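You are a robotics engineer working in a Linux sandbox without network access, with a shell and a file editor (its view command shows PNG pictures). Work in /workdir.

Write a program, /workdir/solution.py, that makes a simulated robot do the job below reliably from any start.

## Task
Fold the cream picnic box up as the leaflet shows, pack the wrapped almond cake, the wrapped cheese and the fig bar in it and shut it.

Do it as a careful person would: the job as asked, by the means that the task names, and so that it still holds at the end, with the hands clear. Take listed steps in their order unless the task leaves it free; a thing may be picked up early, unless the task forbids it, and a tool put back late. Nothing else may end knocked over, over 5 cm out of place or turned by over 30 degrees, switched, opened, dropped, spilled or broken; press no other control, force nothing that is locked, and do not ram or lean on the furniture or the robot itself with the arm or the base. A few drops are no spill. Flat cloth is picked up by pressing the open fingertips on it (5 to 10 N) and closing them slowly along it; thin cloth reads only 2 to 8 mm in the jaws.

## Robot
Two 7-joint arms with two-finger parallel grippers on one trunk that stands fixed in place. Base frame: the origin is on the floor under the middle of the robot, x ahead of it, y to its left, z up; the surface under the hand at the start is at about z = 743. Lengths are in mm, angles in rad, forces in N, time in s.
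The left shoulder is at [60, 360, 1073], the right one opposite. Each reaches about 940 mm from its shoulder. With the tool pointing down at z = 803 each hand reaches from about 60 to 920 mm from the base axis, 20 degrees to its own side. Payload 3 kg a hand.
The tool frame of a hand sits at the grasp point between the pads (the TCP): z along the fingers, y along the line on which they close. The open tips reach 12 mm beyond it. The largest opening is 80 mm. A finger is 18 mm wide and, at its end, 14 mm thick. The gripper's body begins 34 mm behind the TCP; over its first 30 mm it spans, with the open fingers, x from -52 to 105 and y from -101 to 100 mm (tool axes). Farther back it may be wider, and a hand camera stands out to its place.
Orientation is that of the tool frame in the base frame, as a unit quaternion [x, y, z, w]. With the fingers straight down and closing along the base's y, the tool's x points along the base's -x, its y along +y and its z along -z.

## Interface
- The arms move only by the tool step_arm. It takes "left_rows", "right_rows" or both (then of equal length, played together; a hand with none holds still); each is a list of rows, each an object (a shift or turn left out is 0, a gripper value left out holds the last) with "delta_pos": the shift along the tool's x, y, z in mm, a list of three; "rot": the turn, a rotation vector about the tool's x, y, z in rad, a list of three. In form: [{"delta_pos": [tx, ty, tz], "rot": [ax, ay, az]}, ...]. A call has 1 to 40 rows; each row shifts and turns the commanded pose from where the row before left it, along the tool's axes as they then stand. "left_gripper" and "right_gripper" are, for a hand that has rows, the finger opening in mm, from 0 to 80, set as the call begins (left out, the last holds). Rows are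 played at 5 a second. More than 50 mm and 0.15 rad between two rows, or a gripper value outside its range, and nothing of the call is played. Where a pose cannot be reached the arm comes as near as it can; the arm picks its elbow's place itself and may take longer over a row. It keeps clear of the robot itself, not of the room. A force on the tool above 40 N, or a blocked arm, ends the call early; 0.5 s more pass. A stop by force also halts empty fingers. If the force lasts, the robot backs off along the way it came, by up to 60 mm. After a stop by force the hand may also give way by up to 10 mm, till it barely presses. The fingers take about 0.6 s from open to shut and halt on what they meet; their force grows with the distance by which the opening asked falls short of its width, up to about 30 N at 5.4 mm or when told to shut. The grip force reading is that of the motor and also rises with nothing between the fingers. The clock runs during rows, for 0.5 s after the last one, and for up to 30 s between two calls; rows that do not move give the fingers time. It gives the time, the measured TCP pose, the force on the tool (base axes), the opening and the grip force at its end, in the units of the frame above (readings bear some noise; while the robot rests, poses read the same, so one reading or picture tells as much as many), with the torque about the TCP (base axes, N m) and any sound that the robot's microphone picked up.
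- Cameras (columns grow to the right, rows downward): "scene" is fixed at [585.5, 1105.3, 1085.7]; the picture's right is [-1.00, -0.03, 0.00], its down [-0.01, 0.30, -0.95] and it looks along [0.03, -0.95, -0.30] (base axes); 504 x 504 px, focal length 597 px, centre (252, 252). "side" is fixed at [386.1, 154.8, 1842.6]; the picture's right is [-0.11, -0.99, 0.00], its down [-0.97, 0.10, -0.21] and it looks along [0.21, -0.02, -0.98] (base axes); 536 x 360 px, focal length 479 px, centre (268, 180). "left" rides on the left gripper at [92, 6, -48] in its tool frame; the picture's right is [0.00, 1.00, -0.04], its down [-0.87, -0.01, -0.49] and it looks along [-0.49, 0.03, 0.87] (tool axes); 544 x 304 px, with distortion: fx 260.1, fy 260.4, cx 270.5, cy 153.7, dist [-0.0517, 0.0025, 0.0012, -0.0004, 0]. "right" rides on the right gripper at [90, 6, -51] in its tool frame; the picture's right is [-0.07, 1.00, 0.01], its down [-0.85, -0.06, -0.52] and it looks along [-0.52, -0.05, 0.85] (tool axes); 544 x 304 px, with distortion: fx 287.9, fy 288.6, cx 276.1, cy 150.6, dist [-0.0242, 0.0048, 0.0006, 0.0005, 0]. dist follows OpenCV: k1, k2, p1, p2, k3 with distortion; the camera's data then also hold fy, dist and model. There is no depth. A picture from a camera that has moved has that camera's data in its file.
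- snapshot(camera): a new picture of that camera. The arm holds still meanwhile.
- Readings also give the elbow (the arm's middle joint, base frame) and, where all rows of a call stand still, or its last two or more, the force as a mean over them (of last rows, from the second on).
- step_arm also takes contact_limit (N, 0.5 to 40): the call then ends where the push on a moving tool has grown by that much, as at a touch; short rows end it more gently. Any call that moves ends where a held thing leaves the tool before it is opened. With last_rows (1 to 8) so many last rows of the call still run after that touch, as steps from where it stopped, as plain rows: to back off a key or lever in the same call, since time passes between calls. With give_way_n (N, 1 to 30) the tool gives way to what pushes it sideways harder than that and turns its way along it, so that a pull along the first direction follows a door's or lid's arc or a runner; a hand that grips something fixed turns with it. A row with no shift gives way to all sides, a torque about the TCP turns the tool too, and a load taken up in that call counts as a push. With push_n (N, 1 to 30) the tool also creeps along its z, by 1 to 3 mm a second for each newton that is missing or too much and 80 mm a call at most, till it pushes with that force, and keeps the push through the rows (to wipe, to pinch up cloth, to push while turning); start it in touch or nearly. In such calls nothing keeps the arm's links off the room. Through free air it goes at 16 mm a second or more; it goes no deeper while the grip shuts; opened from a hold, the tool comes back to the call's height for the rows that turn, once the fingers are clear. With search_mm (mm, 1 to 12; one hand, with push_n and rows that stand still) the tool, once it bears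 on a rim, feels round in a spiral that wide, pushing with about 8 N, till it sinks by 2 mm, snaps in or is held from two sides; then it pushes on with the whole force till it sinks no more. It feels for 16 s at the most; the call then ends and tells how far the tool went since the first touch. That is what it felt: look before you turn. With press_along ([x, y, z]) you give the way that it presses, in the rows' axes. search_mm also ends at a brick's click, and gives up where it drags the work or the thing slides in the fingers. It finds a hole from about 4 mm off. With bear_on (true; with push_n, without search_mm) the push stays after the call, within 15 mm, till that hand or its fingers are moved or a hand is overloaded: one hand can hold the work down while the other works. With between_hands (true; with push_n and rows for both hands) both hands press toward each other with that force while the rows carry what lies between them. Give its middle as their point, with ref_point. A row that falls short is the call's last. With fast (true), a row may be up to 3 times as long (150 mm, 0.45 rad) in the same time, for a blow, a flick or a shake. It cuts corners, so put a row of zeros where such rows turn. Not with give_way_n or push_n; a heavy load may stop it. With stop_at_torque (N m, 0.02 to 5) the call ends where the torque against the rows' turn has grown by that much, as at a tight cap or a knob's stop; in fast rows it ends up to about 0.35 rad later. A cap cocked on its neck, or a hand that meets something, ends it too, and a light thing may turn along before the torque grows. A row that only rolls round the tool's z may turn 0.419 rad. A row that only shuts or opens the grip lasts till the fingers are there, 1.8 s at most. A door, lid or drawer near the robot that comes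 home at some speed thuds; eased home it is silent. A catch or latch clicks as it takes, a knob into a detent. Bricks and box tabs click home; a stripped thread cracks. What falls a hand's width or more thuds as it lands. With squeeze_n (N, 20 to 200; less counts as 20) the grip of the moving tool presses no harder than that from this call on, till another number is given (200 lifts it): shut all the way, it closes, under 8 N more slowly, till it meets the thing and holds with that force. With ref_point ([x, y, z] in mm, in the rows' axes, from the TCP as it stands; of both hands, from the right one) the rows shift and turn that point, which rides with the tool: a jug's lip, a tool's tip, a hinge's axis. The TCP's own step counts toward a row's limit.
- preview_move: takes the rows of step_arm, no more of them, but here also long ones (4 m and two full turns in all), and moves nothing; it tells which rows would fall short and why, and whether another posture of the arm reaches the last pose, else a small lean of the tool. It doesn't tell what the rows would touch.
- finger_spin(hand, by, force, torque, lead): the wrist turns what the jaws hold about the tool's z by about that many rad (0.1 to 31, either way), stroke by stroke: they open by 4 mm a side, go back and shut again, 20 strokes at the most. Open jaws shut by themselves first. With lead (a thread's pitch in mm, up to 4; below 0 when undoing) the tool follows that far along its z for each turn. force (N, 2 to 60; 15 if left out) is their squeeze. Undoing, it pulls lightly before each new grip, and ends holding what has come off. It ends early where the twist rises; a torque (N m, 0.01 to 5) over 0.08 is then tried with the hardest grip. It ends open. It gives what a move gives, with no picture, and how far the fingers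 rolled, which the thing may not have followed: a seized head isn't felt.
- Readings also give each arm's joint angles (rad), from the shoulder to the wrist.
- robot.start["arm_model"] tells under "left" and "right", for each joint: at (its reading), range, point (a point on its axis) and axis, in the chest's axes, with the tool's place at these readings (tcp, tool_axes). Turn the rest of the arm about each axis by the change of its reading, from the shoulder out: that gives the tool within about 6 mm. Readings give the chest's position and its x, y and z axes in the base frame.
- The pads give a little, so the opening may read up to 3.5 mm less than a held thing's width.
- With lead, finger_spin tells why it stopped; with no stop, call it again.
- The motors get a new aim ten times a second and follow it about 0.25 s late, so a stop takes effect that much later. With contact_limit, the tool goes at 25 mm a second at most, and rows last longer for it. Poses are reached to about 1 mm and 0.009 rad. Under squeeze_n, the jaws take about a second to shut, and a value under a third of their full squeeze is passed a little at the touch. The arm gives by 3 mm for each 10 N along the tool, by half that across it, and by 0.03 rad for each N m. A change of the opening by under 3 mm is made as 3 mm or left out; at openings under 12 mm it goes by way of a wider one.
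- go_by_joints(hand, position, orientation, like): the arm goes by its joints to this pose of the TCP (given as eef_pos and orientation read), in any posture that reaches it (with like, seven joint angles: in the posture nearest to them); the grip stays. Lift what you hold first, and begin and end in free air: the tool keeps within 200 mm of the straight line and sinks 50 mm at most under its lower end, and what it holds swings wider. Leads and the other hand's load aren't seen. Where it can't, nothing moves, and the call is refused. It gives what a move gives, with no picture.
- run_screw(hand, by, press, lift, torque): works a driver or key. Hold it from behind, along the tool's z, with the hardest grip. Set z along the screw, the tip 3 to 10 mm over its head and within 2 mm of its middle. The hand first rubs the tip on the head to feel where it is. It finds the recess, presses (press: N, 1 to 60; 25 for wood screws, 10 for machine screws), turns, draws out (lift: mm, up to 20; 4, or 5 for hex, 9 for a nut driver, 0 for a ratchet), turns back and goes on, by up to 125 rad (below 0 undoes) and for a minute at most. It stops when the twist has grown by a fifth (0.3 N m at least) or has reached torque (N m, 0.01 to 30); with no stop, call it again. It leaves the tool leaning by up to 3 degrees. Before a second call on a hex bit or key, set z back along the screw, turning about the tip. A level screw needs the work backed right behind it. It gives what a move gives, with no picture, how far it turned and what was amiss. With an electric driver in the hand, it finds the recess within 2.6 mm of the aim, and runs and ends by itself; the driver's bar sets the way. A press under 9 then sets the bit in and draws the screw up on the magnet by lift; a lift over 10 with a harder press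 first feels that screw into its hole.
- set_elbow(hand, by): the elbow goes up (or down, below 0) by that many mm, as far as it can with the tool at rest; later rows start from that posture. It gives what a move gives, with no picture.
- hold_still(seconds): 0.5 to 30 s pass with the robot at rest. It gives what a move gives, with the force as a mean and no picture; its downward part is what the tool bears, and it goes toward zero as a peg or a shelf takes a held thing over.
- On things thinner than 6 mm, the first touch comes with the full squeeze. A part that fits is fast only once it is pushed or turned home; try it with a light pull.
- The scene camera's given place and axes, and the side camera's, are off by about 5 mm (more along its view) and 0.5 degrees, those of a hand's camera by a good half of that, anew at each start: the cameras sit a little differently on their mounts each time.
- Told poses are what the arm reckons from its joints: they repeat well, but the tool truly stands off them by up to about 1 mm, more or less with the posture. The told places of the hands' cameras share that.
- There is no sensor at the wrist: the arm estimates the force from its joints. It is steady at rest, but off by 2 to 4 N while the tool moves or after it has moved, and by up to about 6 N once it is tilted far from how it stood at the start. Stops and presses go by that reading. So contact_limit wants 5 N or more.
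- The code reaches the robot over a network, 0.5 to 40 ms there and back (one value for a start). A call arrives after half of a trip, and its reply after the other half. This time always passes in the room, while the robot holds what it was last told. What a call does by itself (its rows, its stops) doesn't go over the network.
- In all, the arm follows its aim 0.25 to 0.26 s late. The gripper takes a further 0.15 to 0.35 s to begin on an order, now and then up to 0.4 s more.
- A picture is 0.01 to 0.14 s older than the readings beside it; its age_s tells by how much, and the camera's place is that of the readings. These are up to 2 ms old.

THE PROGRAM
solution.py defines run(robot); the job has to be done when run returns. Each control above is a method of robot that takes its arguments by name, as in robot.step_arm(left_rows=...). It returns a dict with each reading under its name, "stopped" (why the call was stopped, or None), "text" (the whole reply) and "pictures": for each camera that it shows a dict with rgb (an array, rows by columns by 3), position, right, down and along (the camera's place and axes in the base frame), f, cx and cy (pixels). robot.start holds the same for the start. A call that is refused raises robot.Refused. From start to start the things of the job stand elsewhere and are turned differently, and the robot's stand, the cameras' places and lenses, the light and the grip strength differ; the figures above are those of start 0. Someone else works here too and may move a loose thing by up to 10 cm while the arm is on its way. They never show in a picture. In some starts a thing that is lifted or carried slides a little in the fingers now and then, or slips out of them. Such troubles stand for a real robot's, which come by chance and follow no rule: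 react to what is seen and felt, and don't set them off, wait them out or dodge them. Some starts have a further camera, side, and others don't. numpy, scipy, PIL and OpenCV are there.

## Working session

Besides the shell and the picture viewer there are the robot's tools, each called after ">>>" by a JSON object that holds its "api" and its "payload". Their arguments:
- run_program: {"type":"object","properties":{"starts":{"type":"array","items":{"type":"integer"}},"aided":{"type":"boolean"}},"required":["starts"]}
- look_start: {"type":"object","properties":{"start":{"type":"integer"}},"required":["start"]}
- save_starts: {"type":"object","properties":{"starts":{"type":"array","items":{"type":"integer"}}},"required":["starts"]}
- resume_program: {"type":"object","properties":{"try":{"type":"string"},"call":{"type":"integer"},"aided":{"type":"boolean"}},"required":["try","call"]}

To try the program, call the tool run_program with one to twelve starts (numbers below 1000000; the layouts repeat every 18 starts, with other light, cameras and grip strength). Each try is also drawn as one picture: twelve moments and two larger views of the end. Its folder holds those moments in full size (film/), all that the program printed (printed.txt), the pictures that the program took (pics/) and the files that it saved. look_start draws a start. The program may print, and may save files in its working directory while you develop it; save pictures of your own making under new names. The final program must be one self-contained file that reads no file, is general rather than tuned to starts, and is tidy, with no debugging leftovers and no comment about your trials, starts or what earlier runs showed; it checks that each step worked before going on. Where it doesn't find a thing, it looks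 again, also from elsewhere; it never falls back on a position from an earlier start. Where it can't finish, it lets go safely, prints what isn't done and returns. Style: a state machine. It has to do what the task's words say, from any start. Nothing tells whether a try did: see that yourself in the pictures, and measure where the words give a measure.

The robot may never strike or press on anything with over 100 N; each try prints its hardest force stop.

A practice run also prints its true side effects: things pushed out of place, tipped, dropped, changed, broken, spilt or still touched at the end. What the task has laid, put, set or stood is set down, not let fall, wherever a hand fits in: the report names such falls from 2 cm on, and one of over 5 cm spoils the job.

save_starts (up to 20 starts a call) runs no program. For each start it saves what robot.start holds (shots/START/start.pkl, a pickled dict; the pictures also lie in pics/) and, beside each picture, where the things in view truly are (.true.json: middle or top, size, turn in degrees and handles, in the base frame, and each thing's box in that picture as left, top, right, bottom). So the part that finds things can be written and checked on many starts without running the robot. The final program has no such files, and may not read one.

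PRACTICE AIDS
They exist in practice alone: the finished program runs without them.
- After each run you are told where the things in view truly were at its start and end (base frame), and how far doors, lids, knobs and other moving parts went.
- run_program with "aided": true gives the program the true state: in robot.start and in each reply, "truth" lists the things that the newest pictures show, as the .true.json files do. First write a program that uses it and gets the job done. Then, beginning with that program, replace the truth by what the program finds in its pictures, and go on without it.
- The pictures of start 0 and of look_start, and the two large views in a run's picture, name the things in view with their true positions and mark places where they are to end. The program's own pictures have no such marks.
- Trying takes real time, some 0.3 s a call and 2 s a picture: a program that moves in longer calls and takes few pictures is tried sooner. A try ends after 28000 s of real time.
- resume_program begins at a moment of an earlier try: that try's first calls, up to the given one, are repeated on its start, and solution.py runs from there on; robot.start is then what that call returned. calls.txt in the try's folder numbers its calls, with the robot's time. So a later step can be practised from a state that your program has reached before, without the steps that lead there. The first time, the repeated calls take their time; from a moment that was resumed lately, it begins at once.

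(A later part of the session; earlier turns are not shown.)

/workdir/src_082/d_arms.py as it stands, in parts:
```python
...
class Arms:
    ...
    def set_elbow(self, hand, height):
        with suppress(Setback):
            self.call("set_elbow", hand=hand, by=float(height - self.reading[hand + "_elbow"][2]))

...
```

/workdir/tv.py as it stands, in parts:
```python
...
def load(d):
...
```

View /workdir/runs/082_start7209/film.png

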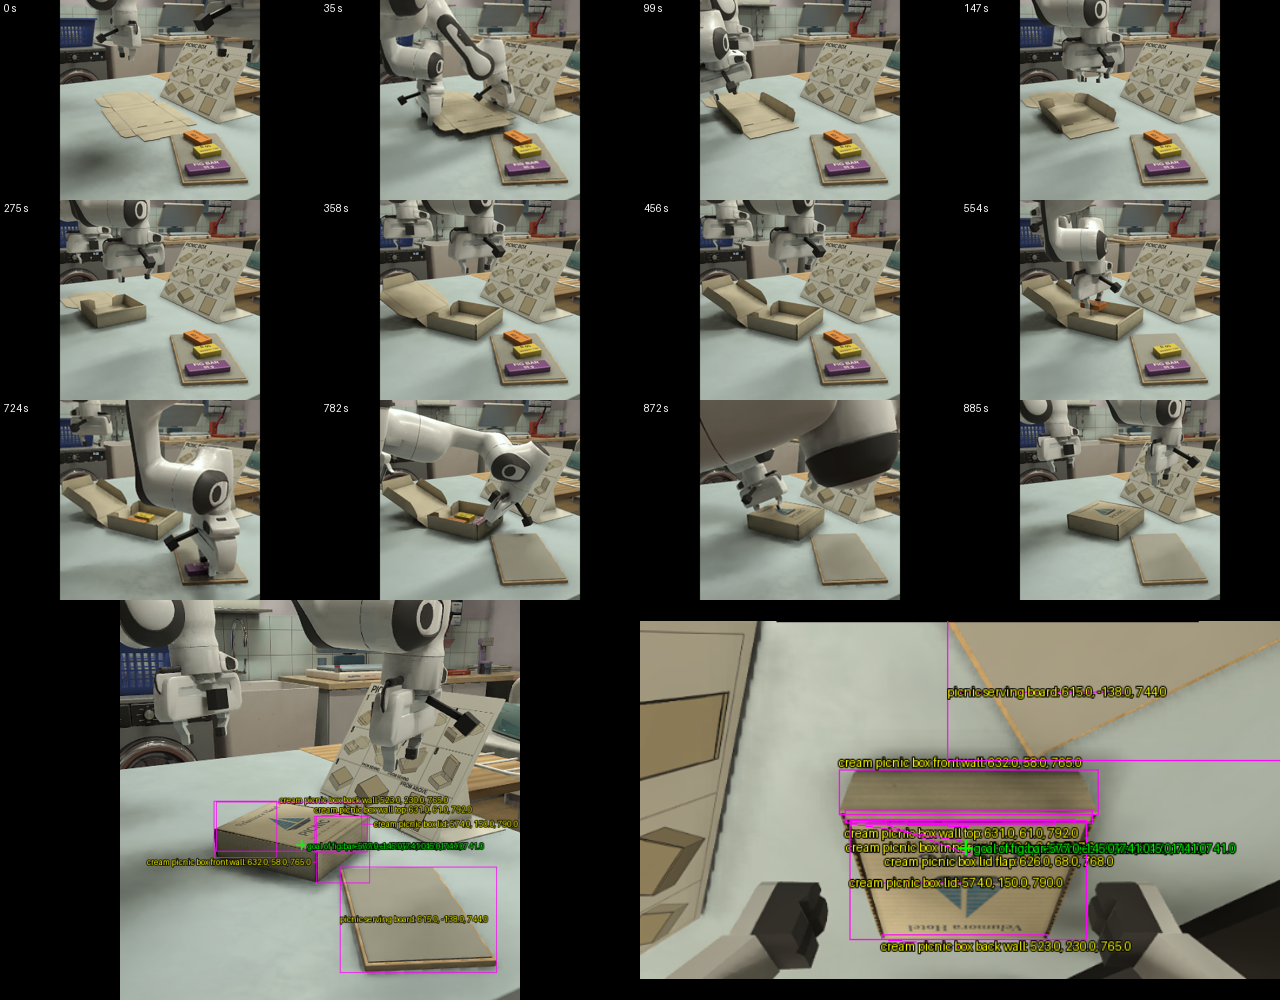

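```bash
cd /workdir && tail -n 75 runs/082_start7209/calls.txt | cut -c1-220; cat tv.py | head -60; cat ev.sh; cat src/z_dev.py; cat mk.py
```

```text
479 745.1 s hold_still
480 745.1 s snapshot
481 749.7 s step_arm
482 749.7 s snapshot
483 751.1 s hold_still
484 751.2 s snapshot
485 752.5 s step_arm
486 754.0 s step_arm
487 755.2 s step_arm
488 756.9 s step_arm
489 757.9 s hold_still
490 757.9 s snapshot
491 761.9 s step_arm
492 763.6 s go_by_joints
493 764.6 s hold_still
494 764.7 s snapshot
495 765.7 s hold_still
496 765.7 s snapshot
497 765.8 s snapshot
498 770.0 s step_arm
499 772.9 s set_elbow
500 774.4 s step_arm
501 774.4 s snapshot
502 776.7 s step_arm
503 782.0 s step_arm
504 782.0 s snapshot
505 784.1 s step_arm
506 789.8 s step_arm
507 790.6 s step_arm
508 791.9 s step_arm
509 793.0 s step_arm
510 796.5 s step_arm
511 801.1 s step_arm
512 804.7 s go_by_joints
513 806.4 s step_arm
514 806.4 s snapshot
515 811.1 s step_arm
516 812.1 s hold_still
517 812.1 s snapshot
518 813.1 s hold_still
519 813.2 s snapshot
520 813.2 s snapshot
521 816.7 s step_arm
522 818.9 s set_elbow
523 819.6 s step_arm
524 819.6 s snapshot
525 821.9 s step_arm
526 827.2 s step_arm
527 827.2 s snapshot
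528 830.0 s step_arm
529 836.6 s step_arm
530 839.0 s step_arm
531 841.6 s step_arm
532 846.1 s step_arm
533 848.4 s step_arm
534 850.5 s step_arm
535 853.4 s step_arm
536 856.0 s step_arm
537 858.2 s step_arm
538 860.3 s step_arm
539 861.4 s step_arm
540 862.7 s step_arm
541 864.9 s step_arm
542 869.4 s hold_still
543 870.5 s step_arm
544 872.4 s step_arm
545 874.9 s step_arm
546 878.4 s step_arm
547 879.8 s go_by_joints
548 882.4 s go_by_joints
549 883.4 s hold_still
550 883.4 s snapshot
551 884.5 s hold_still
552 884.5 s snapshot
553 884.5 s snapshot
"""tv.py try[_start] [from to | state]: trace viewer"""
import sys,glob,pickle,numpy as np,cv2,re
from scipy.spatial.transform import Rotation as Rot
SHORT={'left side':'L','right side':'R','left front ear':'LF','right front ear':'RF','left back ear':'LB','right back ear':'RB','front wall':'F','wall top':'T','inner wall':'I','back wall':'B','lid':'Lid','left lid wing':'LW','right lid wing':'RW','lid flap':'Fl'}
MINE=dict(zip(['near side','far side','near front ear','far front ear','near back ear','far back ear','front','top','inner','back','lid','near wing','far wing','flap'],SHORT.values()))
FOOD={'wrapped almond cake':'cake','wrapped cheese':'cheese','fig bar':'fig'}
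def dirs(a):
    t,*s=a.split('_'); return sorted(glob.glob(f'runs/{int(t):03d}_start{s[0] if s else "*"}'),key=lambda d:int(d.split('start')[1]))
def load(d):
    T=pickle.load(open(d+'/trace.pkl','rb')); W={}; last={}
    for e in T:
        if e['kind']=='call':
            e['stack']=e['stack'] or [('?',0)]
            last={**last,**e['last']}; e['last']=last; t={x['name'].replace('cream picnic box ',''):x for x in last.get('truth') or []}; W=dict(W)
            for k,v in SHORT.items():
                if k in t: W[v]=t[k]['now']
            for k,v in FOOD.items():
                if k in t: W[v]=t[k]
            if 'cream picnic box' in t:
                b=t['cream picnic box']; M={'left side':(-96.5,0),'right side':(96.5,0),'front wall':(0,-101.6),'back wall':(0,101.5)}
                m=np.array([(0,0)]+[v for k,v in M.items() if k in t])@[1,1j]; w=np.array([b['centre'][:2]]+[t[k]['pivot'][:2] for k in M if k in t])@[1,1j]; y=b['yaw']
                if len(m)>2: y+=np.clip((np.degrees(np.angle(np.sum((w-w.mean())*np.conj(m-m.mean()))))-y+180)%360-180,-.5,.5)
                o=w.mean()-np.exp(1j*np.radians(y))*m.mean(); W['box']=np.array([o.real,o.imag,b['centre'][2]-1.6,y]); W['tilt']=b['tilt']
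        e['W']=W
    return T
f0=lambda v:','.join(f'{x:.0f}' for x in v).replace('-0,','0,'); f1=lambda v:','.join(f'{x:.1f}' for x in v)
def events(e):
    o=[]
    for ln in e['last']['text'].split('\n'):
        if ln.startswith('heard'): o.append(ln)
        if 'out of reach' in ln: o.append('SHORT '+ln[0]+' '+re.sub(r' \(1 is at the shoulder\)','',ln[ln.index('(')+1:])[:70])
    if e['last'].get('stopped'): o.append('STOP '+e['last']['stopped'][11:90].split(';')[0].split('(the')[0])
    return o
def brief(d):
    T=load(d); o=[d[5:]]; peak=0
    for e in T:
        W=e['W']
        if e['kind']=='state':
            if peak>30: o.append(f'F{peak:.0f}')
            peak=0; o.append(f"|{e['state']}@{e['n']}")
        elif e['kind']=='call':
            o+=[f"[{e['n']} {x}]" for x in events(e) if not('held thing' in x and e['stack'][0][0]=='pick_food')]; peak=max(peak,*[np.linalg.norm(e['last'].get(h+'_ft_force',0)) for h in ('left','right')])
        elif e['kind']=='print': o.append('<<'+e['text']+'>>')
        elif e['kind']=='text' and '-q' not in sys.argv: o.append(e['text'])
        elif e['kind']=='moved' and '-q' not in sys.argv: o.append(f"m{e['here']*100:.0f}/{e['best']*100:.0f}")
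        elif e['kind']=='food' and len(e['views'])<4 and '-q' not in sys.argv: o.append(f"a{e['agree']*100:.0f}")
        elif e['kind']=='food' and len(e['views'])>3 and '-q' not in sys.argv:
            if "cake" not in W: o.append(f"a{e[chr(97)+chr(103)+chr(114)+chr(101)*2]*100:.0f}"); continue
            t=W[{'fig bar':'fig','almond cake':'cake'}.get(e['name'],e['name'])]; c=e['frame'][0]-t['centre']+(0,0,t['size'][2]/2)
            o.append(f"({e['name'][:3]} {f0(c)} {(e['frame'][1]-t['yaw']+90)%180-90:.0f}d s{f1(e['size']-t['size'])} a{e['agree']*100:.0f})")
        elif e['kind']=='sight' and 'box' not in W and '-q' not in sys.argv: o.append(f"(a{e['agree']*100:.0f}"+''.join(f" {MINE[k]}{e['folds'][k]:.0f}" for k in e['loose'])+')')
        elif e['kind']=='sight' and 'box' in W and len(e['views'])>1 and '-q' not in sys.argv:
            err=np.r_[e['box'][0],e['box'][1]]-W['box']
            o.append(f"({f0(err[:3])+f',{err[3]:.1f}'} a{e['agree']*100:.0f}"+''.join(f" {MINE[k]}{e['folds'][k]:.0f}/{W.get(MINE[k],np.nan):.0f}" for k in e['loose'] if k in MINE)+')')
    o.append('END '+' '.join(f"{k}={W[k]:.0f}" for k in SHORT.values() if k in W and abs(W[k])>1))
    if 'box' in W:
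        B=Rot.from_euler('z',W['box'][3],degrees=True).as_matrix()
        o+=[f"{k}({f0((W[k]['centre']-W['box'][:3])@B)})" for k in FOOD.values() if k in W]
    print(*o)
def full(d,sel):
python3 tv.py $1 -q | sed -E 's/\[[0-9]+ SHORT[^]]*\] //g; s/\[[0-9]+ STOP[^]]*held thing[^]]*\] //g; s/@[0-9]+//g; s/\|(check_[a-z]*|find_food|pick_food) //g; s/ \(the readings[^>]*//g' | cut -c1-900


# ================= dev harness
import pickle, base64, sys, time, traceback
SHORT={'left side':'L','right side':'R','left front ear':'LF','right front ear':'RF','left back ear':'LB','right back ear':'RB','front wall':'F','wall top':'T','inner wall':'I','back wall':'B','lid':'Lid','left lid wing':'LW','right lid wing':'RW','lid flap':'Fl'}
class Quit(BaseException): pass
class Spy:
    def __init__(s,robot):
        s.r=robot; s.start=robot.start; s.Refused=robot.Refused; s.n=0; s.trace=[]; s.job=None; s.pics=[]
    def __getattr__(s,name):
        def f(**k):
            fr=sys._getframe(1); st=[]
            while fr:
                if isinstance(fr.f_locals.get('self'),Job) and fr.f_code.co_name not in ('run','wrapped'): st.append((fr.f_code.co_name,fr.f_lineno))
                fr=fr.f_back
            if HOOK: k=HOOK(s,name,k,st) or k
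            rep=getattr(s.r,name)(**k); s.n+=1
            e=dict(kind='call',n=s.n,name=name,stack=st[::-1],args={a:(len(v) if a.endswith('rows') else v) for a,v in k.items()},last={a:v for a,v in rep.items() if a!='pictures'},aim=dict(s.job.arms.aim))
            if s.job.box is not None: e['box']=(s.job.box.origin,s.job.box.yaw)
            if name=='snapshot':
                p=dict(rep['pictures'][k['camera']]); p['rgb']=cv2.imencode('.png',np.asarray(p['rgb']))[1]; e['pic']=p
            s.trace.append(e); return rep
        return f
HOOK=None
LAST=[]; _init=Sighting.__init__
def _logged(s,*a,**k): _init(s,*a,**k); LAST[:]=LAST[-1:]+[s]
Sighting.__init__=_logged
JOB=[]; _refit=Food.refit; _like=Food.likeness; _choose=Food.choose_grip
def refit(s,*v):
    f0=s.frame; a=_refit(s,*v); JOB[0].note('food',name=s.name,views=[v.n for v in s.views],frame0=(f0.origin,f0.yaw),frame=(s.frame.origin,s.frame.yaw),size=stretched(s.name,USUAL_SIZE[s.name],s.stretch),agree=a,mounts=dict(JOB[0].mounts),casts=s.casts); return a
def like(s,*a): w=_like(s,*a); JOB[0].note('text',text=f"w{100*w:.0f}"); return w
def choose(s,n): r=_choose(s,n); JOB[0].note('text',text=f"room{r:.0f}@{s.offset}"); return r
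Food.refit=refit; Food.likeness=like; Food.choose_grip=choose
class DevJob(Job):
    def note(self,kind,**k): self.spy.trace.append(dict(kind=kind,n=self.spy.n,state=self.state,**k))
    def view(self,camera):
        v=Job.view(self,camera); v.n=self.spy.n; return v
    def probe(self,name,views): self.note('probe',name=name,views=[v.n for v in views],box=(self.box.origin,self.box.yaw),folds=dict(self.folds),mounts=dict(self.mounts))
    def sight(self,views,frame,folds,loose=(),**o):
        pre=dict(views=[v.n for v in views],box0=(frame.origin,frame.yaw),folds0=dict(folds),mounts=dict(self.mounts),loose=self.__dict__.pop('panels',loose),options=o)
        try: Job.sight(self,views,frame,folds,loose,**o)
        finally: self.note('sight',box=(LAST[-1].frame.origin,LAST[-1].frame.yaw),folds=dict(LAST[-1].values),agree=LAST[-1].agreement(),**pre)
    def measure(self,views,*panels):
        self.note('measure',views=[v.n for v in views],box0=(self.box.origin,self.box.yaw),folds0=dict(self.folds),mounts=dict(self.mounts),panels=panels)
        self.panels=panels; return Job.measure(self,views,*panels)
    def box_has_moved(self):
        m=Job.box_has_moved(self); self.note('moved',here=LAST[-2].agreement(),best=LAST[-1].agreement()); return m
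    def check_shut(self):
        r=Job.check_shut(self); self.note('text',text=f"(a{100*LAST[-1].agreement():.0f} Lid{LAST[-1].values['lid']:.1f})"); return r
    def memory(self):
        d={k:v for k,v in self.__dict__.items() if k not in ('arms','spy','blank_views','food','food_views') and not callable(v)}
        def enc(v):
            if isinstance(v,Frame): return ('Frame',v.origin,v.yaw,v.pitch)
            if type(v).__name__=='Food': return ('Food',[enc(x) for x in v])
            if type(v) is dict: return {a:enc(b) for a,b in v.items()}
            return v
        return pickle.dumps(dict(job=enc(d),aim=self.arms.aim,arms={k:getattr(self.arms,k) for k in('clicks','pinching','home')},n=self.spy.n))
    def __getattribute__(self,name):
        v=object.__getattribute__(self,name)
        if name!='state' and name==object.__getattribute__(self,'__dict__').get('state') and sys._getframe(1).f_code.co_name=='run':
            self.note('state',memory=self.memory())
            if name in STOP_AT: raise Quit
        return v
def run(robot):
    spy=Spy(robot)
    if RESUME:
        m=pickle.loads(base64.b64decode(RESUME)); job=DevJob.__new__(DevJob); job.arms=Arms(spy)
        def dec(v):
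            if type(v) is tuple and len(v) and isinstance(v[0],str) and v[0]=='Frame': return Frame(*v[1:])
            if type(v) is tuple and len(v) and isinstance(v[0],str) and v[0]=='Food': return Food(*[dec(x) for x in v[1]])
            if type(v) is dict: return {a:dec(b) for a,b in v.items()}
            return v
        spy.start=dict(spy.start,pictures={h:dict(position=np.zeros(3),along=np.zeros(3)) for h in HANDS}); job=DevJob(spy)
        job.__dict__.update(dec(m['job'])); job.arms.aim=m['aim']; job.arms.__dict__.update(m.get('arms',{})); spy.n=m['n']
        if FORCE_STATE: job.state=FORCE_STATE
    else: job=DevJob(spy)
    job.spy=spy; spy.job=job; JOB[:]=[job]
    import builtins
    globals()['print']=lambda *a,**k:(job.note('print',text=' '.join(map(str,a))),builtins.print(*a,**k))
    try: job.run()
    except Quit: pass
    except Exception as e: job.note('print',text='CRASH '+traceback.format_exc()[-700:] if not isinstance(e,Setback) else 'SETBACK '+str(e))
    finally: pickle.dump(spy.trace,open('trace.pkl','wb'))
"""mk.py [final] [@try[_start]:state[:k]] [stop=a,b] [as=state] [+extra.py]"""
import sys,glob,pickle,base64
A=sys.argv[1:]; src=''.join(open(f).read() for f in sorted(glob.glob('src/[a-y]_*.py')))
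if 'final' not in A:
    res=None; stop=(); force=None; extra=''
    for a in A:
        if a[0]=='@':
            t,st,*k=a[1:].split(':'); t,*s=t.split('_'); d=glob.glob(f'runs/{int(t):03d}_start{s[0] if s else "*"}')[0]
            e=[e for e in pickle.load(open(d+'/trace.pkl','rb')) if e['kind']=='state' and e['state']==st][int(k[0]) if k else 0]
            res=base64.b64encode(e['memory']).decode(); print(d,'call',e['n'])
        if a.startswith('stop='): stop=tuple(a[5:].split(','))
        if a.startswith('as='): force=a[3:]
        if a[0]=='+': extra+=open(a[1:]).read()
    src+=open('src/z_dev.py').read()+f'RESUME={res!r}\nSTOP_AT={stop!r}\nFORCE_STATE={force!r}\n'+extra
compile(src,'solution.py','exec'); open('solution.py','w').write(src); print(len(src.splitlines()),'lines')
```

View /workdir/runs/082_start7210/film.png

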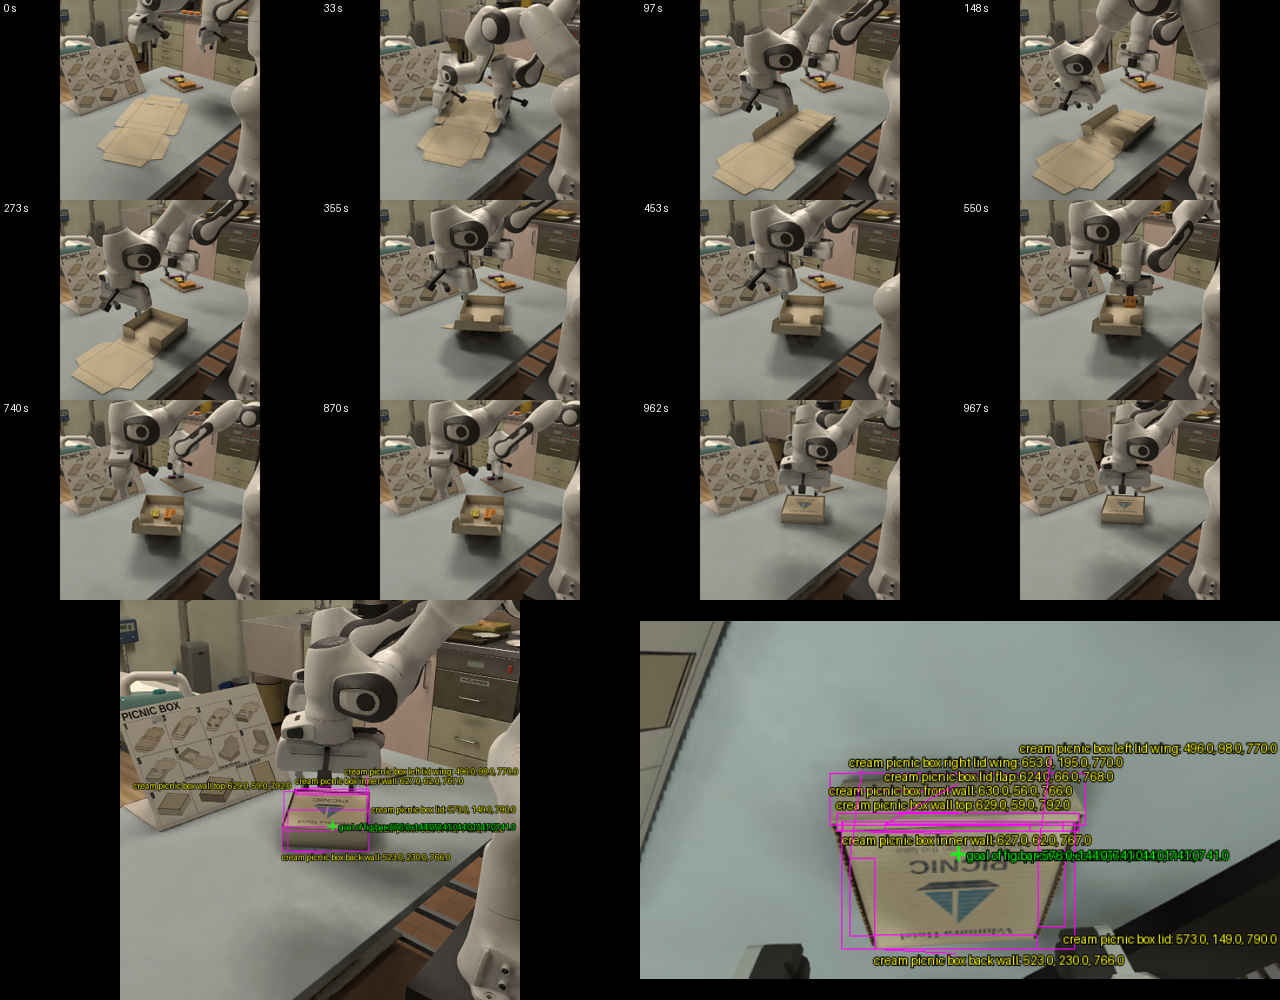

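```bash
cd /workdir && cat > q.py <<'E'
import pickle,glob,numpy as np
np.set_printoptions(precision=2,suppress=True,linewidth=200)
for d in sorted(glob.glob('runs/06[59]_*')+glob.glob('runs/07[68]_*')):
    try: T=[e for e in pickle.load(open(d+'/trace.pkl','rb')) if e['kind']=='call']
    except Exception: continue
    for i,e in enumerate(T):
        if e['name']=='set_elbow':
            p=T[i-1]['last']; q=e['last']
            print(d[5:],np.array(p['right_joint angles'][:3]),np.round(p['right_elbow']),'->',np.array(q['right_joint angles']),np.round(q['right_elbow']))
E
python3 q.py
```

```text
065_start3006 [0.09 0.86 0.45] [ 344. -297. 1222.] -> [-0.4   1.46  1.36  1.4  -0.91  1.21 -1.32] [ 383. -408. 1090.]
065_start3007 [0.01 0.84 0.53] [ 342. -315. 1231.] -> [-0.44  1.41  1.33  1.47 -0.86  1.18 -1.33] [ 379. -423. 1104.]
065_start3008 [0.19 0.76 0.3 ] [ 325. -284. 1248.] -> [-0.47  1.41  1.33  1.52 -0.88  1.15 -1.3 ] [ 377. -431. 1104.]
065_start3012 [0.2  0.81 0.31] [ 333. -280. 1234.] -> [-0.41  1.42  1.32  1.44 -0.87  1.16 -1.31] [ 381. -413. 1100.]
065_start3013 [0.08 0.85 0.47] [ 343. -300. 1225.] -> [-0.41  1.46  1.35  1.43 -0.92  1.18 -1.28] [ 382. -413. 1089.]
065_start3013 [-0.04  0.91  0.63] [ 351. -322. 1215.] -> [-0.41  1.47  1.36  1.43 -0.93  1.19 -1.28] [ 382. -413. 1088.]
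065_start3013 [-0.04  0.91  0.63] [ 352. -322. 1214.] -> [-0.4   1.42  1.31  1.44 -0.87  1.16 -1.3 ] [ 382. -410. 1099.]
065_start3013 [-0.04  0.91  0.64] [ 352. -323. 1214.] -> [-0.4   1.42  1.31  1.44 -0.86  1.15 -1.3 ] [ 382. -410. 1100.]
065_start3015 [0.23 0.82 0.28] [ 332. -274. 1231.] -> [-0.41  1.45  1.33  1.44 -0.9   1.16 -1.3 ] [ 382. -412. 1093.]
065_start3017 [-0.03  0.91  0.62] [ 352. -321. 1213.] -> [-0.4   1.45  1.35  1.41 -0.9   1.2  -1.32] [ 382. -410. 1093.]
065_start3023 [0.09 0.85 0.45] [ 342. -298. 1226.] -> [-0.41  1.45  1.35  1.42 -0.91  1.19 -1.3 ] [ 382. -411. 1092.]
069_start4001 [0.14 0.84 0.4 ] [ 339. -289. 1227.] -> [-0.4   1.44  1.33  1.42 -0.89  1.18 -1.3 ] [ 382. -408. 1094.]
069_start4002 [0.1  0.84 0.44] [ 340. -297. 1228.] -> [-0.41  1.42  1.32  1.44 -0.87  1.16 -1.3 ] [ 381. -413. 1100.]
069_start4003 [0.07 0.87 0.49] [ 345. -302. 1222.] -> [-0.4   1.44  1.33  1.42 -0.89  1.18 -1.31] [ 382. -410. 1095.]
069_start4005 [0.19 0.81 0.32] [ 333. -280. 1234.] -> [-0.43  1.45  1.34  1.46 -0.92  1.16 -1.27] [ 381. -418. 1091.]
069_start4006 [0.18 0.87 0.35] [ 342. -279. 1216.] -> [-0.36  1.45  1.33  1.36 -0.88  1.21 -1.36] [ 384. -397. 1091.]
069_start4007 [-0.05  0.91  0.65] [ 352. -326. 1215.] -> [-0.41  1.45  1.35  1.43 -0.9   1.19 -1.3 ] [ 382. -413. 1093.]
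069_start4009 [0.02 0.88 0.53] [ 348. -312. 1219.] -> [-0.43  1.48  1.36  1.42 -0.92  1.22 -1.35] [ 381. -418. 1086.]
069_start4010 [0.08 0.87 0.47] [ 345. -298. 1220.] -> [-0.39  1.44  1.33  1.41 -0.89  1.18 -1.31] [ 383. -406. 1093.]
076_start0 [0.27 0.87 0.24] [ 338. -262. 1214.] -> [-0.32  1.44  1.32  1.31 -0.85  1.23 -1.39] [ 385. -384. 1095.]
076_start0 [0.15 0.82 0.39] [ 335. -288. 1233.] -> [-0.41  1.43  1.33  1.44 -0.89  1.17 -1.29] [ 382. -411. 1097.]
076_start1 [-0.04  0.88  0.63] [ 348. -324. 1222.] -> [-0.41  1.4   1.31  1.46 -0.85  1.15 -1.29] [ 380. -414. 1106.]
076_start10 [0.18 0.83 0.33] [ 337. -281. 1227.] -> [-0.41  1.46  1.35  1.41 -0.91  1.2  -1.31] [ 382. -411. 1089.]
076_start10 [0.06 0.88 0.49] [ 347. -304. 1218.] -> [-0.4   1.46  1.35  1.41 -0.91  1.2  -1.33] [ 382. -410. 1089.]
076_start5 [0.18 0.83 0.34] [ 337. -282. 1228.] -> [-0.41  1.46  1.35  1.43 -0.92  1.19 -1.3 ] [ 382. -411. 1089.]
076_start7 [0.08 0.84 0.47] [ 341. -300. 1228.] -> [-0.42  1.45  1.35  1.45 -0.92  1.17 -1.27] [ 381. -415. 1092.]
078_start7200 [0.06 0.86 0.5 ] [ 344. -304. 1224.] -> [-0.41  1.45  1.35  1.42 -0.9   1.18 -1.3 ] [ 382. -412. 1093.]
078_start7201 [0.2  0.82 0.31] [ 334. -277. 1231.] -> [-0.39  1.43  1.33  1.41 -0.87  1.19 -1.32] [ 382. -407. 1099.]
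078_start7202 [0.15 0.82 0.37] [ 336. -288. 1232.] -> [-0.41  1.42  1.33  1.44 -0.87  1.17 -1.3 ] [ 381. -413. 1100.]
078_start7203 [0.16 0.83 0.36] [ 336. -286. 1230.] -> [-0.42  1.46  1.34  1.44 -0.91  1.17 -1.29] [ 381. -415. 1091.]
078_start7204 [0.14 0.89 0.41] [ 345. -287. 1214.] -> [-0.37  1.45  1.32  1.37 -0.88  1.19 -1.34] [ 384. -399. 1089.]
078_start7205 [0.01 0.9  0.57] [ 350. -313. 1215.] -> [-0.4   1.47  1.35  1.42 -0.92  1.19 -1.3 ] [ 382. -410. 1088.]
078_start7205 [0.04 0.89 0.53] [ 348. -307. 1217.] -> [-0.4   1.43  1.31  1.42 -0.87  1.17 -1.32] [ 382. -409. 1096.]
```

```bash
cd /workdir && cp solution.py final_082.py && cat > solution.py <<'E'
import numpy as np
def run(robot):
    def show(t,r): print(t,np.round(r['right_joint angles'],2),np.round(r['right_elbow']),np.round(r['right_eef_pos']))
    s=robot.start; show('before',s)
    r=robot.set_elbow(hand='right',by=1090-s['right_elbow'][2]); show('set',r)
E
```

```text
(no output)
```

>>> {"api": "resume_program", "payload": {"try": "082_start7209", "call": 498}}

```text
start 7209: the program ran to its end; ended at 772 s after 1 calls; force stops 0; side effects: none; picture: runs/083_start7209/film.png
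truly, at the start (base frame, mm): cream picnic box middle [612.0, 226.0, 740.0], turned -3.0 degrees; wrapped almond cake middle [647.0, -68.0, 759.0], turned -86.0 degrees; cream picnic box inside top [612.0, 228.0, 741.0], turned -3.0 degrees; wrapped cheese middle [621.0, -148.0, 759.0], turned 172.0 degrees; fig bar middle [568.0, -217.0, 758.0], turned -17.0 degrees; cream picnic box left side middle [490.0, 233.0, 740.0], turned to 0.0 degrees (shut 90.0, open 0.0); cream picnic box left back ear middle [497.0, 360.0, 740.0], turned to 0.0 degrees (shut 90.0, open 0.0); cream picnic box back wall middle [619.0, 353.0, 740.0], turned to -0.0 degrees (shut 90.0, open 0.0); cream picnic box left front ear middle [483.0, 106.0, 740.0], turned to -0.0 degrees (shut 90.0, open 0.0); cream picnic box front wall middle [605.0, 99.0, 740.0], turned to -0.0 degrees (shut 90.0, open 0.0); cream picnic box right side middle [734.0, 219.0, 740.0], turned to 0.0 degrees (shut 90.0, open 0.0); picnic serving board middle [615.0, -138.0, 744.0], turned -24.0 degrees; cream picnic box wall top middle [603.0, 70.0, 740.0], turned to -0.0 degrees (shut 90.0, open 0.0); cream picnic box right back ear middle [741.0, 346.0, 740.0], turned to 0.0 degrees (shut 90.0, open 0.0); cream picnic box inner wall middle [602.0, 42.0, 740.0], turned to 0.0 degrees (shut 90.0, open 0.0); cream picnic box lid middle [626.0, 475.0, 740.0], turned to 0.0 degrees (shut 90.0, open 0.0)
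truly, at the end (base frame, mm): cream picnic box middle [576.0, 148.0, 740.0], turned 32.0 degrees; wrapped almond cake middle [531.0, 155.0, 751.0], turned -58.0 degrees; cream picnic box inside top [575.0, 149.0, 741.0], turned 32.0 degrees; wrapped cheese middle [591.0, 194.0, 751.0], turned -58.0 degrees; fig bar middle [620.0, 118.0, 749.0], turned 33.0 degrees; cream picnic box wall top middle [629.0, 64.0, 792.0], turned to 79.0 degrees (shut 90.0, open 0.0); cream picnic box front wall middle [631.0, 62.0, 765.0], turned to 89.6 degrees (shut 90.0, open 0.0); cream picnic box inner wall middle [627.0, 68.0, 767.0], turned to 100.0 degrees (shut 90.0, open 0.0); cream picnic box left front ear middle [572.0, 28.0, 766.0], turned to 89.6 degrees (shut 90.0, open 0.0); cream picnic box right front ear middle [686.0, 101.0, 766.0], turned to 89.6 degrees (shut 90.0, open 0.0); cream picnic box lid flap middle [399.0, 427.0, 856.0], turned to 53.7 degrees (shut 90.0, open 0.0); picnic serving board middle [615.0, -138.0, 744.0], turned -24.0 degrees; cream picnic box right lid wing middle [529.0, 393.0, 818.0], turned to 91.1 degrees (shut 90.0, open 0.0); cream picnic box left side middle [494.0, 95.0, 765.0], turned to 88.8 degrees (shut 90.0, open 0.0); cream picnic box right side middle [658.0, 200.0, 765.0], turned to 88.8 degrees (shut 90.0, open 0.0); cream picnic box lid middle [449.0, 348.0, 798.0], turned to -2.0 degrees (shut 90.0, open 0.0)
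truly, parts that move: cream picnic box left side turns from 90 (shut) to 0 (open) degrees: 0 at the start, 0 to 134 on the way, 88.8 at the end; cream picnic box left back ear turns from 90 (shut) to 0 (open) degrees: 0 at the start, 0 to 159.9 on the way, 91.7 at the end; cream picnic box back wall turns from 90 (shut) to 0 (open) degrees: -0 at the start, -1.1 to 27.7 on the way, 24.6 at the end; cream picnic box left front ear turns from 90 (shut) to 0 (open) degrees: -0 at the start, -0.3 to 126.5 on the way, 89.6 at the end; cream picnic box front wall turns from 90 (shut) to 0 (open) degrees: -0 at the start, -0.2 to 90.5 on the way, 89.6 at the end; cream picnic box right side turns from 90 (shut) to 0 (open) degrees: 0 at the start, 0 to 134.6 on the way, 88.8 at the end; cream picnic box wall top turns from 90 (shut) to 0 (open) degrees: -0 at the start, -0 to 97.8 on the way, 79 at the end; cream picnic box right back ear turns from 90 (shut) to 0 (open) degrees: 0 at the start, -0.6 to 161.7 on the way, 93.1 at the end
before [ 0.18  0.83  0.33  1.48  0.34  0.97 -1.92] [ 335. -281. 1230.] [663.   9. 855.]
set [-0.41  1.44  1.32  1.44 -0.88  1.16 -1.31] [ 382. -412. 1095.] [663.   9. 854.]
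```

```bash
cd /workdir && cat > solution.py <<'E'
import numpy as np
def run(robot):
    r=robot.start
    for h in ('left','right'): print(h,np.round(r[h+'_joint angles'],2),np.round(r[h+'_elbow']),np.round(r[h+'_eef_pos']))
    print([l for l in r['text'].split('\n') if 'reach' in l])
E
cat > q.py <<'E'
import pickle,glob,numpy as np
np.set_printoptions(precision=2,suppress=True,linewidth=200)
for d in sorted(glob.glob('runs/069_*')+glob.glob('runs/078_*')):
    try: T=[e for e in pickle.load(open(d+'/trace.pkl','rb')) if e['kind']=='call']
    except Exception: continue
    for i,e in enumerate(T):
        if e['name']=='set_elbow' and i+7<len(T):
            q=T[i+7]['last']
            print(d[5:],T[i+7]['args'],np.array(q['left_joint angles']),np.round(q['left_elbow']),np.round(q['left_eef_pos']),np.array(q['right_joint angles'][:3]),np.round(q['right_eef_pos']),[l[30:130] for l in q['text'].split('\n') if 'reach' in l])
E
python3 q.py
```

```text
069_start4001 {'left_rows': 30} [0.18 0.16 0.21 2.22 0.1  0.63 0.89] [ 185.  319. 1372.] [585. 131. 960.] [-0.29  1.44  1.17] [638.  50. 787.] []
069_start4002 {'left_rows': 31} [0.12 0.16 0.28 2.2  0.09 0.64 0.88] [ 186.  322. 1372.] [589. 129. 966.] [-0.31  1.46  1.2 ] [639.  47. 792.] []
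069_start4003 {'left_rows': 30} [0.17 0.17 0.22 2.2  0.11 0.64 0.88] [ 187.  319. 1371.] [590. 131. 964.] [-0.3   1.46  1.19] [640.  48. 790.] []
069_start4005 {'left_rows': 30} [0.17 0.16 0.23 2.22 0.11 0.62 0.86] [ 185.  320. 1372.] [584. 130. 960.] [-0.31  1.45  1.18] [636.  48. 787.] []
069_start4006 {'left_rows': 31} [-0.17  0.2   0.56  2.21 -0.01  0.62  0.99] [ 196.  338. 1369.] [590. 132. 960.] [-0.26  1.46  1.18] [644.  52. 786.] []
069_start4007 {'left_rows': 30} [0.12 0.16 0.29 2.21 0.09 0.65 0.88] [ 184.  322. 1373.] [584. 126. 966.] [-0.31  1.45  1.19] [638.  47. 794.] []
069_start4009 {'left_rows': 31} [0.28 0.17 0.15 2.2  0.1  0.62 0.96] [ 187.  311. 1370.] [584. 115. 959.] [-0.33  1.46  1.19] [638.  34. 785.] []
069_start4010 {'left_rows': 30} [0.14 0.17 0.25 2.2  0.09 0.63 0.89] [ 189.  321. 1371.] [590. 131. 960.] [-0.29  1.46  1.19] [643.  50. 788.] []
078_start7200 {'left_rows': 30} [0.11 0.17 0.29 2.19 0.08 0.65 0.89] [ 189.  322. 1371.] [589. 128. 964.] [-0.31  1.46  1.2 ] [640.  47. 792.] []
078_start7201 {'left_rows': 30} [-0.33  0.19  0.73  2.21 -0.04  0.64  0.99] [ 191.  347. 1372.] [588. 132. 971.] [-0.3   1.47  1.22] [640.  51. 798.] []
078_start7202 {'left_rows': 30} [0.15 0.16 0.26 2.2  0.09 0.65 0.89] [ 186.  320. 1372.] [587. 128. 966.] [-0.31  1.46  1.2 ] [640.  46. 795.] []
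078_start7203 {'left_rows': 31} [0.2  0.16 0.21 2.21 0.11 0.63 0.87] [ 185.  318. 1372.] [585. 127. 961.] [-0.31  1.46  1.19] [638.  47. 788.] []
078_start7204 {'left_rows': 31} [0.16 0.19 0.23 2.2  0.09 0.62 0.89] [ 193.  320. 1369.] [592. 134. 954.] [-0.27  1.47  1.18] [644.  53. 782.] []
078_start7205 {'left_rows': 30} [0.15 0.17 0.25 2.21 0.1  0.62 0.89] [ 187.  320. 1371.] [587. 131. 959.] [-0.29  1.46  1.18] [640.  49. 787.] []
078_start7205 {'left_rows': 30} [0.26 0.17 0.14 2.21 0.13 0.63 0.87] [ 186.  315. 1371.] [588. 129. 960.] [-0.29  1.46  1.18] [640.  47. 786.] []
```

>>> {"api": "resume_program", "payload": {"try": "082_start7209", "call": 506}}

```text
start 7209: the program ran to its end; ended at 790 s after 0 calls; force stops 0; side effects: wj box lid is still touched; picture: runs/084_start7209/film.png
truly, at the start (base frame, mm): cream picnic box middle [612.0, 226.0, 740.0], turned -3.0 degrees; wrapped almond cake middle [647.0, -68.0, 759.0], turned -86.0 degrees; cream picnic box inside top [612.0, 228.0, 741.0], turned -3.0 degrees; wrapped cheese middle [621.0, -148.0, 759.0], turned 172.0 degrees; fig bar middle [568.0, -217.0, 758.0], turned -17.0 degrees; cream picnic box left side middle [490.0, 233.0, 740.0], turned to 0.0 degrees (shut 90.0, open 0.0); cream picnic box left back ear middle [497.0, 360.0, 740.0], turned to 0.0 degrees (shut 90.0, open 0.0); cream picnic box back wall middle [619.0, 353.0, 740.0], turned to -0.0 degrees (shut 90.0, open 0.0); cream picnic box left front ear middle [483.0, 106.0, 740.0], turned to -0.0 degrees (shut 90.0, open 0.0); cream picnic box front wall middle [605.0, 99.0, 740.0], turned to -0.0 degrees (shut 90.0, open 0.0); cream picnic box right side middle [734.0, 219.0, 740.0],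 turned to 0.0 degrees (shut 90.0, open 0.0); picnic serving board middle [615.0, -138.0, 744.0], turned -24.0 degrees; cream picnic box wall top middle [603.0, 70.0, 740.0], turned to -0.0 degrees (shut 90.0, open 0.0); cream picnic box right back ear middle [741.0, 346.0, 740.0], turned to 0.0 degrees (shut 90.0, open 0.0); cream picnic box inner wall middle [602.0, 42.0, 740.0], turned to 0.0 degrees (shut 90.0, open 0.0); cream picnic box lid middle [626.0, 475.0, 740.0], turned to 0.0 degrees (shut 90.0, open 0.0)
truly, at the end (base frame, mm): cream picnic box middle [577.0, 147.0, 740.0], turned 32.0 degrees; wrapped almond cake middle [532.0, 154.0, 751.0], turned -58.0 degrees; cream picnic box inside top [576.0, 148.0, 741.0], turned 32.0 degrees; wrapped cheese middle [592.0, 193.0, 751.0], turned -58.0 degrees; fig bar middle [620.0, 117.0, 749.0], turned 32.0 degrees; cream picnic box lid flap middle [555.0, 181.0, 986.0], turned to 59.0 degrees (shut 90.0, open 0.0); cream picnic box wall top middle [630.0, 63.0, 792.0], turned to 79.0 degrees (shut 90.0, open 0.0); cream picnic box front wall middle [632.0, 61.0, 765.0], turned to 89.6 degrees (shut 90.0, open 0.0); cream picnic box inner wall middle [628.0, 66.0, 767.0], turned to 100.0 degrees (shut 90.0, open 0.0); cream picnic box lid middle [534.0, 215.0, 885.0], turned to 11.5 degrees (shut 90.0, open 0.0); cream picnic box right lid wing middle [622.0, 247.0, 885.0], turned to 91.0 degrees (shut 90.0, open 0.0); cream picnic box left lid wing middle [467.0, 148.0, 885.0], turned to 90.1 degrees (shut 90.0, open 0.0); cream picnic box left side middle [495.0, 95.0, 765.0], turned to 88.8 degrees (shut 90.0, open 0.0); cream picnic box right side middle [659.0, 198.0, 765.0], turned to 88.8 degrees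 (shut 90.0, open 0.0); picnic serving board middle [615.0, -138.0, 744.0], turned -24.0 degrees; cream picnic box back wall middle [523.0, 232.0, 765.0], turned to 90.5 degrees (shut 90.0, open 0.0)
truly, parts that move: cream picnic box left side turns from 90 (shut) to 0 (open) degrees: 0 at the start, 0 to 88.8 on the way, 88.8 at the end; cream picnic box left back ear turns from 90 (shut) to 0 (open) degrees: 0 at the start, 0 to 91.7 on the way, 91.7 at the end; cream picnic box back wall turns from 90 (shut) to 0 (open) degrees: -0 at the start, -0 to 90.5 on the way, 90.5 at the end; cream picnic box left front ear turns from 90 (shut) to 0 (open) degrees: -0 at the start, -0 to -0 on the way, -0 at the end; cream picnic box front wall turns from 90 (shut) to 0 (open) degrees: -0 at the start, -0 to 89.6 on the way, 89.6 at the end; cream picnic box right side turns from 90 (shut) to 0 (open) degrees: 0 at the start, 0 to 88.8 on the way, 88.8 at the end; cream picnic box wall top turns from 90 (shut) to 0 (open) degrees: -0 at the start, -0 to 79 on the way, 79 at the end; cream picnic box right back ear turns from 90 (shut) to 0 (open) degrees: 0 at the start, 0 to 93.1 on the way, 93.1 at the end
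left [0.17 0.03 0.17 2.33 0.17 0.65 0.78] [ 147.  331. 1386.] [561. 171. 979.]
right [ 1.26  1.44 -1.25  1.39  1.79  1.62 -2.28] [ 232.  -83. 1087.] [638.  46. 786.]
['left hand out of reach, approached as far as the arm can: row 26 (row 26: the arm would meet the other arm; short by 10.0 mm and 0.0 rad)']
```

```bash
cd /workdir && cp final_082.py solution.py && cat > q.py <<'E'
import pickle,glob,numpy as np
from scipy.spatial.transform import Rotation as R
np.set_printoptions(precision=2,suppress=True,linewidth=200)
s=pickle.load(open(sorted(glob.glob('shots/*/start.pkl'))[0],'rb')); m=s['arm_model']['right']
print({k:(v if k!='joints' else v[0]) for k,v in m.items()})
J=m['joints']
def fk(q):
    p=np.array(m['tcp'],float); A=np.array(m['tool_axes'],float).T
    for j,a in list(zip(J,q))[::-1]:
        r=R.from_rotvec(np.array(j['axis'])*(a-j['at'])).as_matrix(); p=j['point']+r@(p-j['point']); A=r@A
    return p+(0,0,1073),A
b=np.array([-0.41,1.44,1.32,1.44,-0.88,1.16,-1.31])
for a in ([0.18,0.83,0.33,1.48,0.34,0.97,-1.92],):
    a=np.array(a); p0,A0=fk(a)
    for t in np.linspace(0,1,6):
        p,A=fk(a+t*(b-a)); print(p-p0,np.degrees(R.from_matrix(A@A0.T).as_rotvec()))
for d in sorted(glob.glob('runs/078_*')):
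    T=[e for e in pickle.load(open(d+'/trace.pkl','rb')) if e['kind']=='call']
    for i,e in enumerate(T):
        if e['name']=='set_elbow':
            q=T[i-2]['last']; a=np.array(q['right_joint angles']); print(a,q['right_eef_pos'])
            print([np.round(fk(a+t*(b-a))[0]) for t in np.linspace(0,1,6)])
E
python3 q.py
```

```text
{'at': [0.09809, 0.16685, 0.03613, 2.04902, -0.0075, 0.92485, 0.13875], 'range': [[-2.86234, 2.86234], [-1.72788, 1.72788], [-2.86234, 2.86234], [0.10472, 3.03687], [-2.86234, 2.86234], [-0.57596, 3.12414], [-3.64774, 2.07694]], 'point': [[60.0, -360.0, 0.0], [60.0, -360.0, 0.0], [112.2, -354.9, 311.6], [192.9, -343.9, 297.9], [546.0, -295.4, 133.0], [546.0, -295.4, 133.0], [633.3, -283.2, 26.1]], 'axis': [[0.0, 0.0, 1.0], [-0.098, 0.9952, 0.0], [0.1653, 0.0163, 0.9861], [-0.1334, 0.991, 0.006], [0.7915, 0.1102, -0.6012], [-0.1379, 0.9905, 0.0001], [0.001, 0.0002, -1.0]], 'slides': [False, False, False, False, False, False, False], 'tcp': [633.4, -283.2, -73.9], 'tool_axes': [[-1.0, 0.0004, -0.001], [0.0004, 1.0, 0.0002], [0.001, 0.0002, -1.0]]}Traceback (most recent call last):
  File "/workdir/q.py", line 6, in <module>
    J=m['joints']
      ~^^^^^^^^^^
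KeyError: 'joints'
```

```bash
cd /workdir && sed -i "s/^print({k.*//; s/^J=m\['joints'\]/J=[dict(at=a,point=np.array(p),axis=x) for a,p,x in zip(m['at'],m['point'],m['axis'])]/" q.py && python3 q.py
```

```text
[0. 0. 0.] [-0. -0. -0.]
[-35.15  10.72 -43.01] [-2.91  5.33  4.21]
[-57.3   20.95 -61.36] [-3.98  7.85  7.13]
[-60.67  27.68 -57.72] [-3.54  7.53  7.98]
[-42.26  24.96 -35.5 ] [-1.98  4.66  5.95]
[-2.59  4.44  1.32] [ 0.19 -0.09  0.36]Traceback (most recent call last):
  File "/workdir/q.py", line 21, in <module>
    q=T[i-2]['last']; a=np.array(q['right_joint angles']); print(a,q['right_eef_pos'])
                                 ~^^^^^^^^^^^^^^^^^^^^^^
KeyError: 'right_joint angles'
```

```bash
cd /workdir && ls runs/082_start7210/pics | grep png | tr '\n' ' '; awk '$2>725 && $2<800' runs/082_start7210/calls.txt | tr '\n' ';' | sed 's/ s / /g; s/step_arm/S/g; s/hold_still/H/g; s/snapshot/P/g'
```

```text
000_left.png 000_right.png 000_scene.png 000_side.png 001_scene.png 004_left.png 007_right.png 008_scene.png 011_left.png 013_right.png 014_scene.png 019_scene.png 042_left.png 044_right.png 045_scene.png 050_scene.png 066_left.png 068_right.png 069_scene.png 071_scene.png 091_left.png 093_right.png 094_scene.png 096_scene.png 112_right.png 115_right.png 116_scene.png 128_right.png 132_right.png 133_scene.png 167_left.png 169_right.png 170_scene.png 173_scene.png 182_left.png 184_right.png 185_scene.png 187_scene.png 209_left.png 211_right.png 212_scene.png 215_scene.png 230_left.png 232_right.png 233_scene.png 237_scene.png 250_left.png 252_right.png 253_scene.png 257_right.png 260_right.png 263_right.png 266_right.png 269_right.png 273_right.png 339_right.png 341_scene.png 343_right.png 349_right.png 353_right.png 356_right.png 359_right.png 362_right.png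 365_right.png 369_right.png 447_right.png 449_scene.png 451_right.png 457_right.png 461_right.png 464_right.png 467_right.png 471_right.png 474_right.png 477_right.png 557_right.png 560_scene.png 562_right.png 568_right.png 571_right.png 574_right.png 577_right.png 580_right.png 583_right.png 655_right.png 657_scene.png 659_right.png 665_right.png 668_left.png 670_right.png 671_scene.png 675_scene.png 678_scene.png 702_left.png 704_right.png 705_scene.png 464 725.2 S;465 726.1 S;466 727.0 S;467 728.1 S;468 729.2 S;469 730.3 S;470 731.4 S;471 732.5 S;472 733.6 S;473 734.7 S;474 735.9 S;475 736.8 S;476 737.9 S;477 739.0 S;478 740.0 S;479 740.9 S;480 742.0 S;481 743.5 S;482 744.7 S;483 745.8 S;484 746.8 H;485 747.8 H;486 748.8 H;487 749.8 H;488 750.7 S;489 751.7 H;490 752.7 H;491 753.7 H;492 754.7 H;493 755.6 S;494 756.5 S;495 757.5 H;496 758.4 S;497 759.5 S;498 760.4 S;499 761.3 S;500 762.4 S;501 763.3 S;502 764.5 S;503 765.6 S;504 766.6 H;505 767.6 H;506 768.6 H;507 769.6 H;508 770.5 S;509 771.5 H;510 772.5 H;511 773.5 H;512 774.5 H;513 775.9 S;514 777.4 H;515 778.4 H;516 778.4 P;517 783.9 S;518 783.9 P;519 785.5 H;520 785.5 P;521 786.4 S;522 788.3 S;523 789.0 S;524 791.3 S;525 792.3 H;526 792.3 P;527 794.3 S;528 795.3 H;529 795.3 P;530 797.6 S;531 798.6 H;532 798.6 P;
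```

```bash
cd /workdir && python3 -c "
import cv2,numpy as np
d='runs/082_start7210/pics/'
im=[cv2.imread(d+f'{n}_right.png') for n in (477,557,562,568,583,655)]
cv2.imwrite('slip7210.png',np.vstack([np.hstack(im[i:i+2]) for i in (0,2,4)]))"
```

```text
(no output)
```

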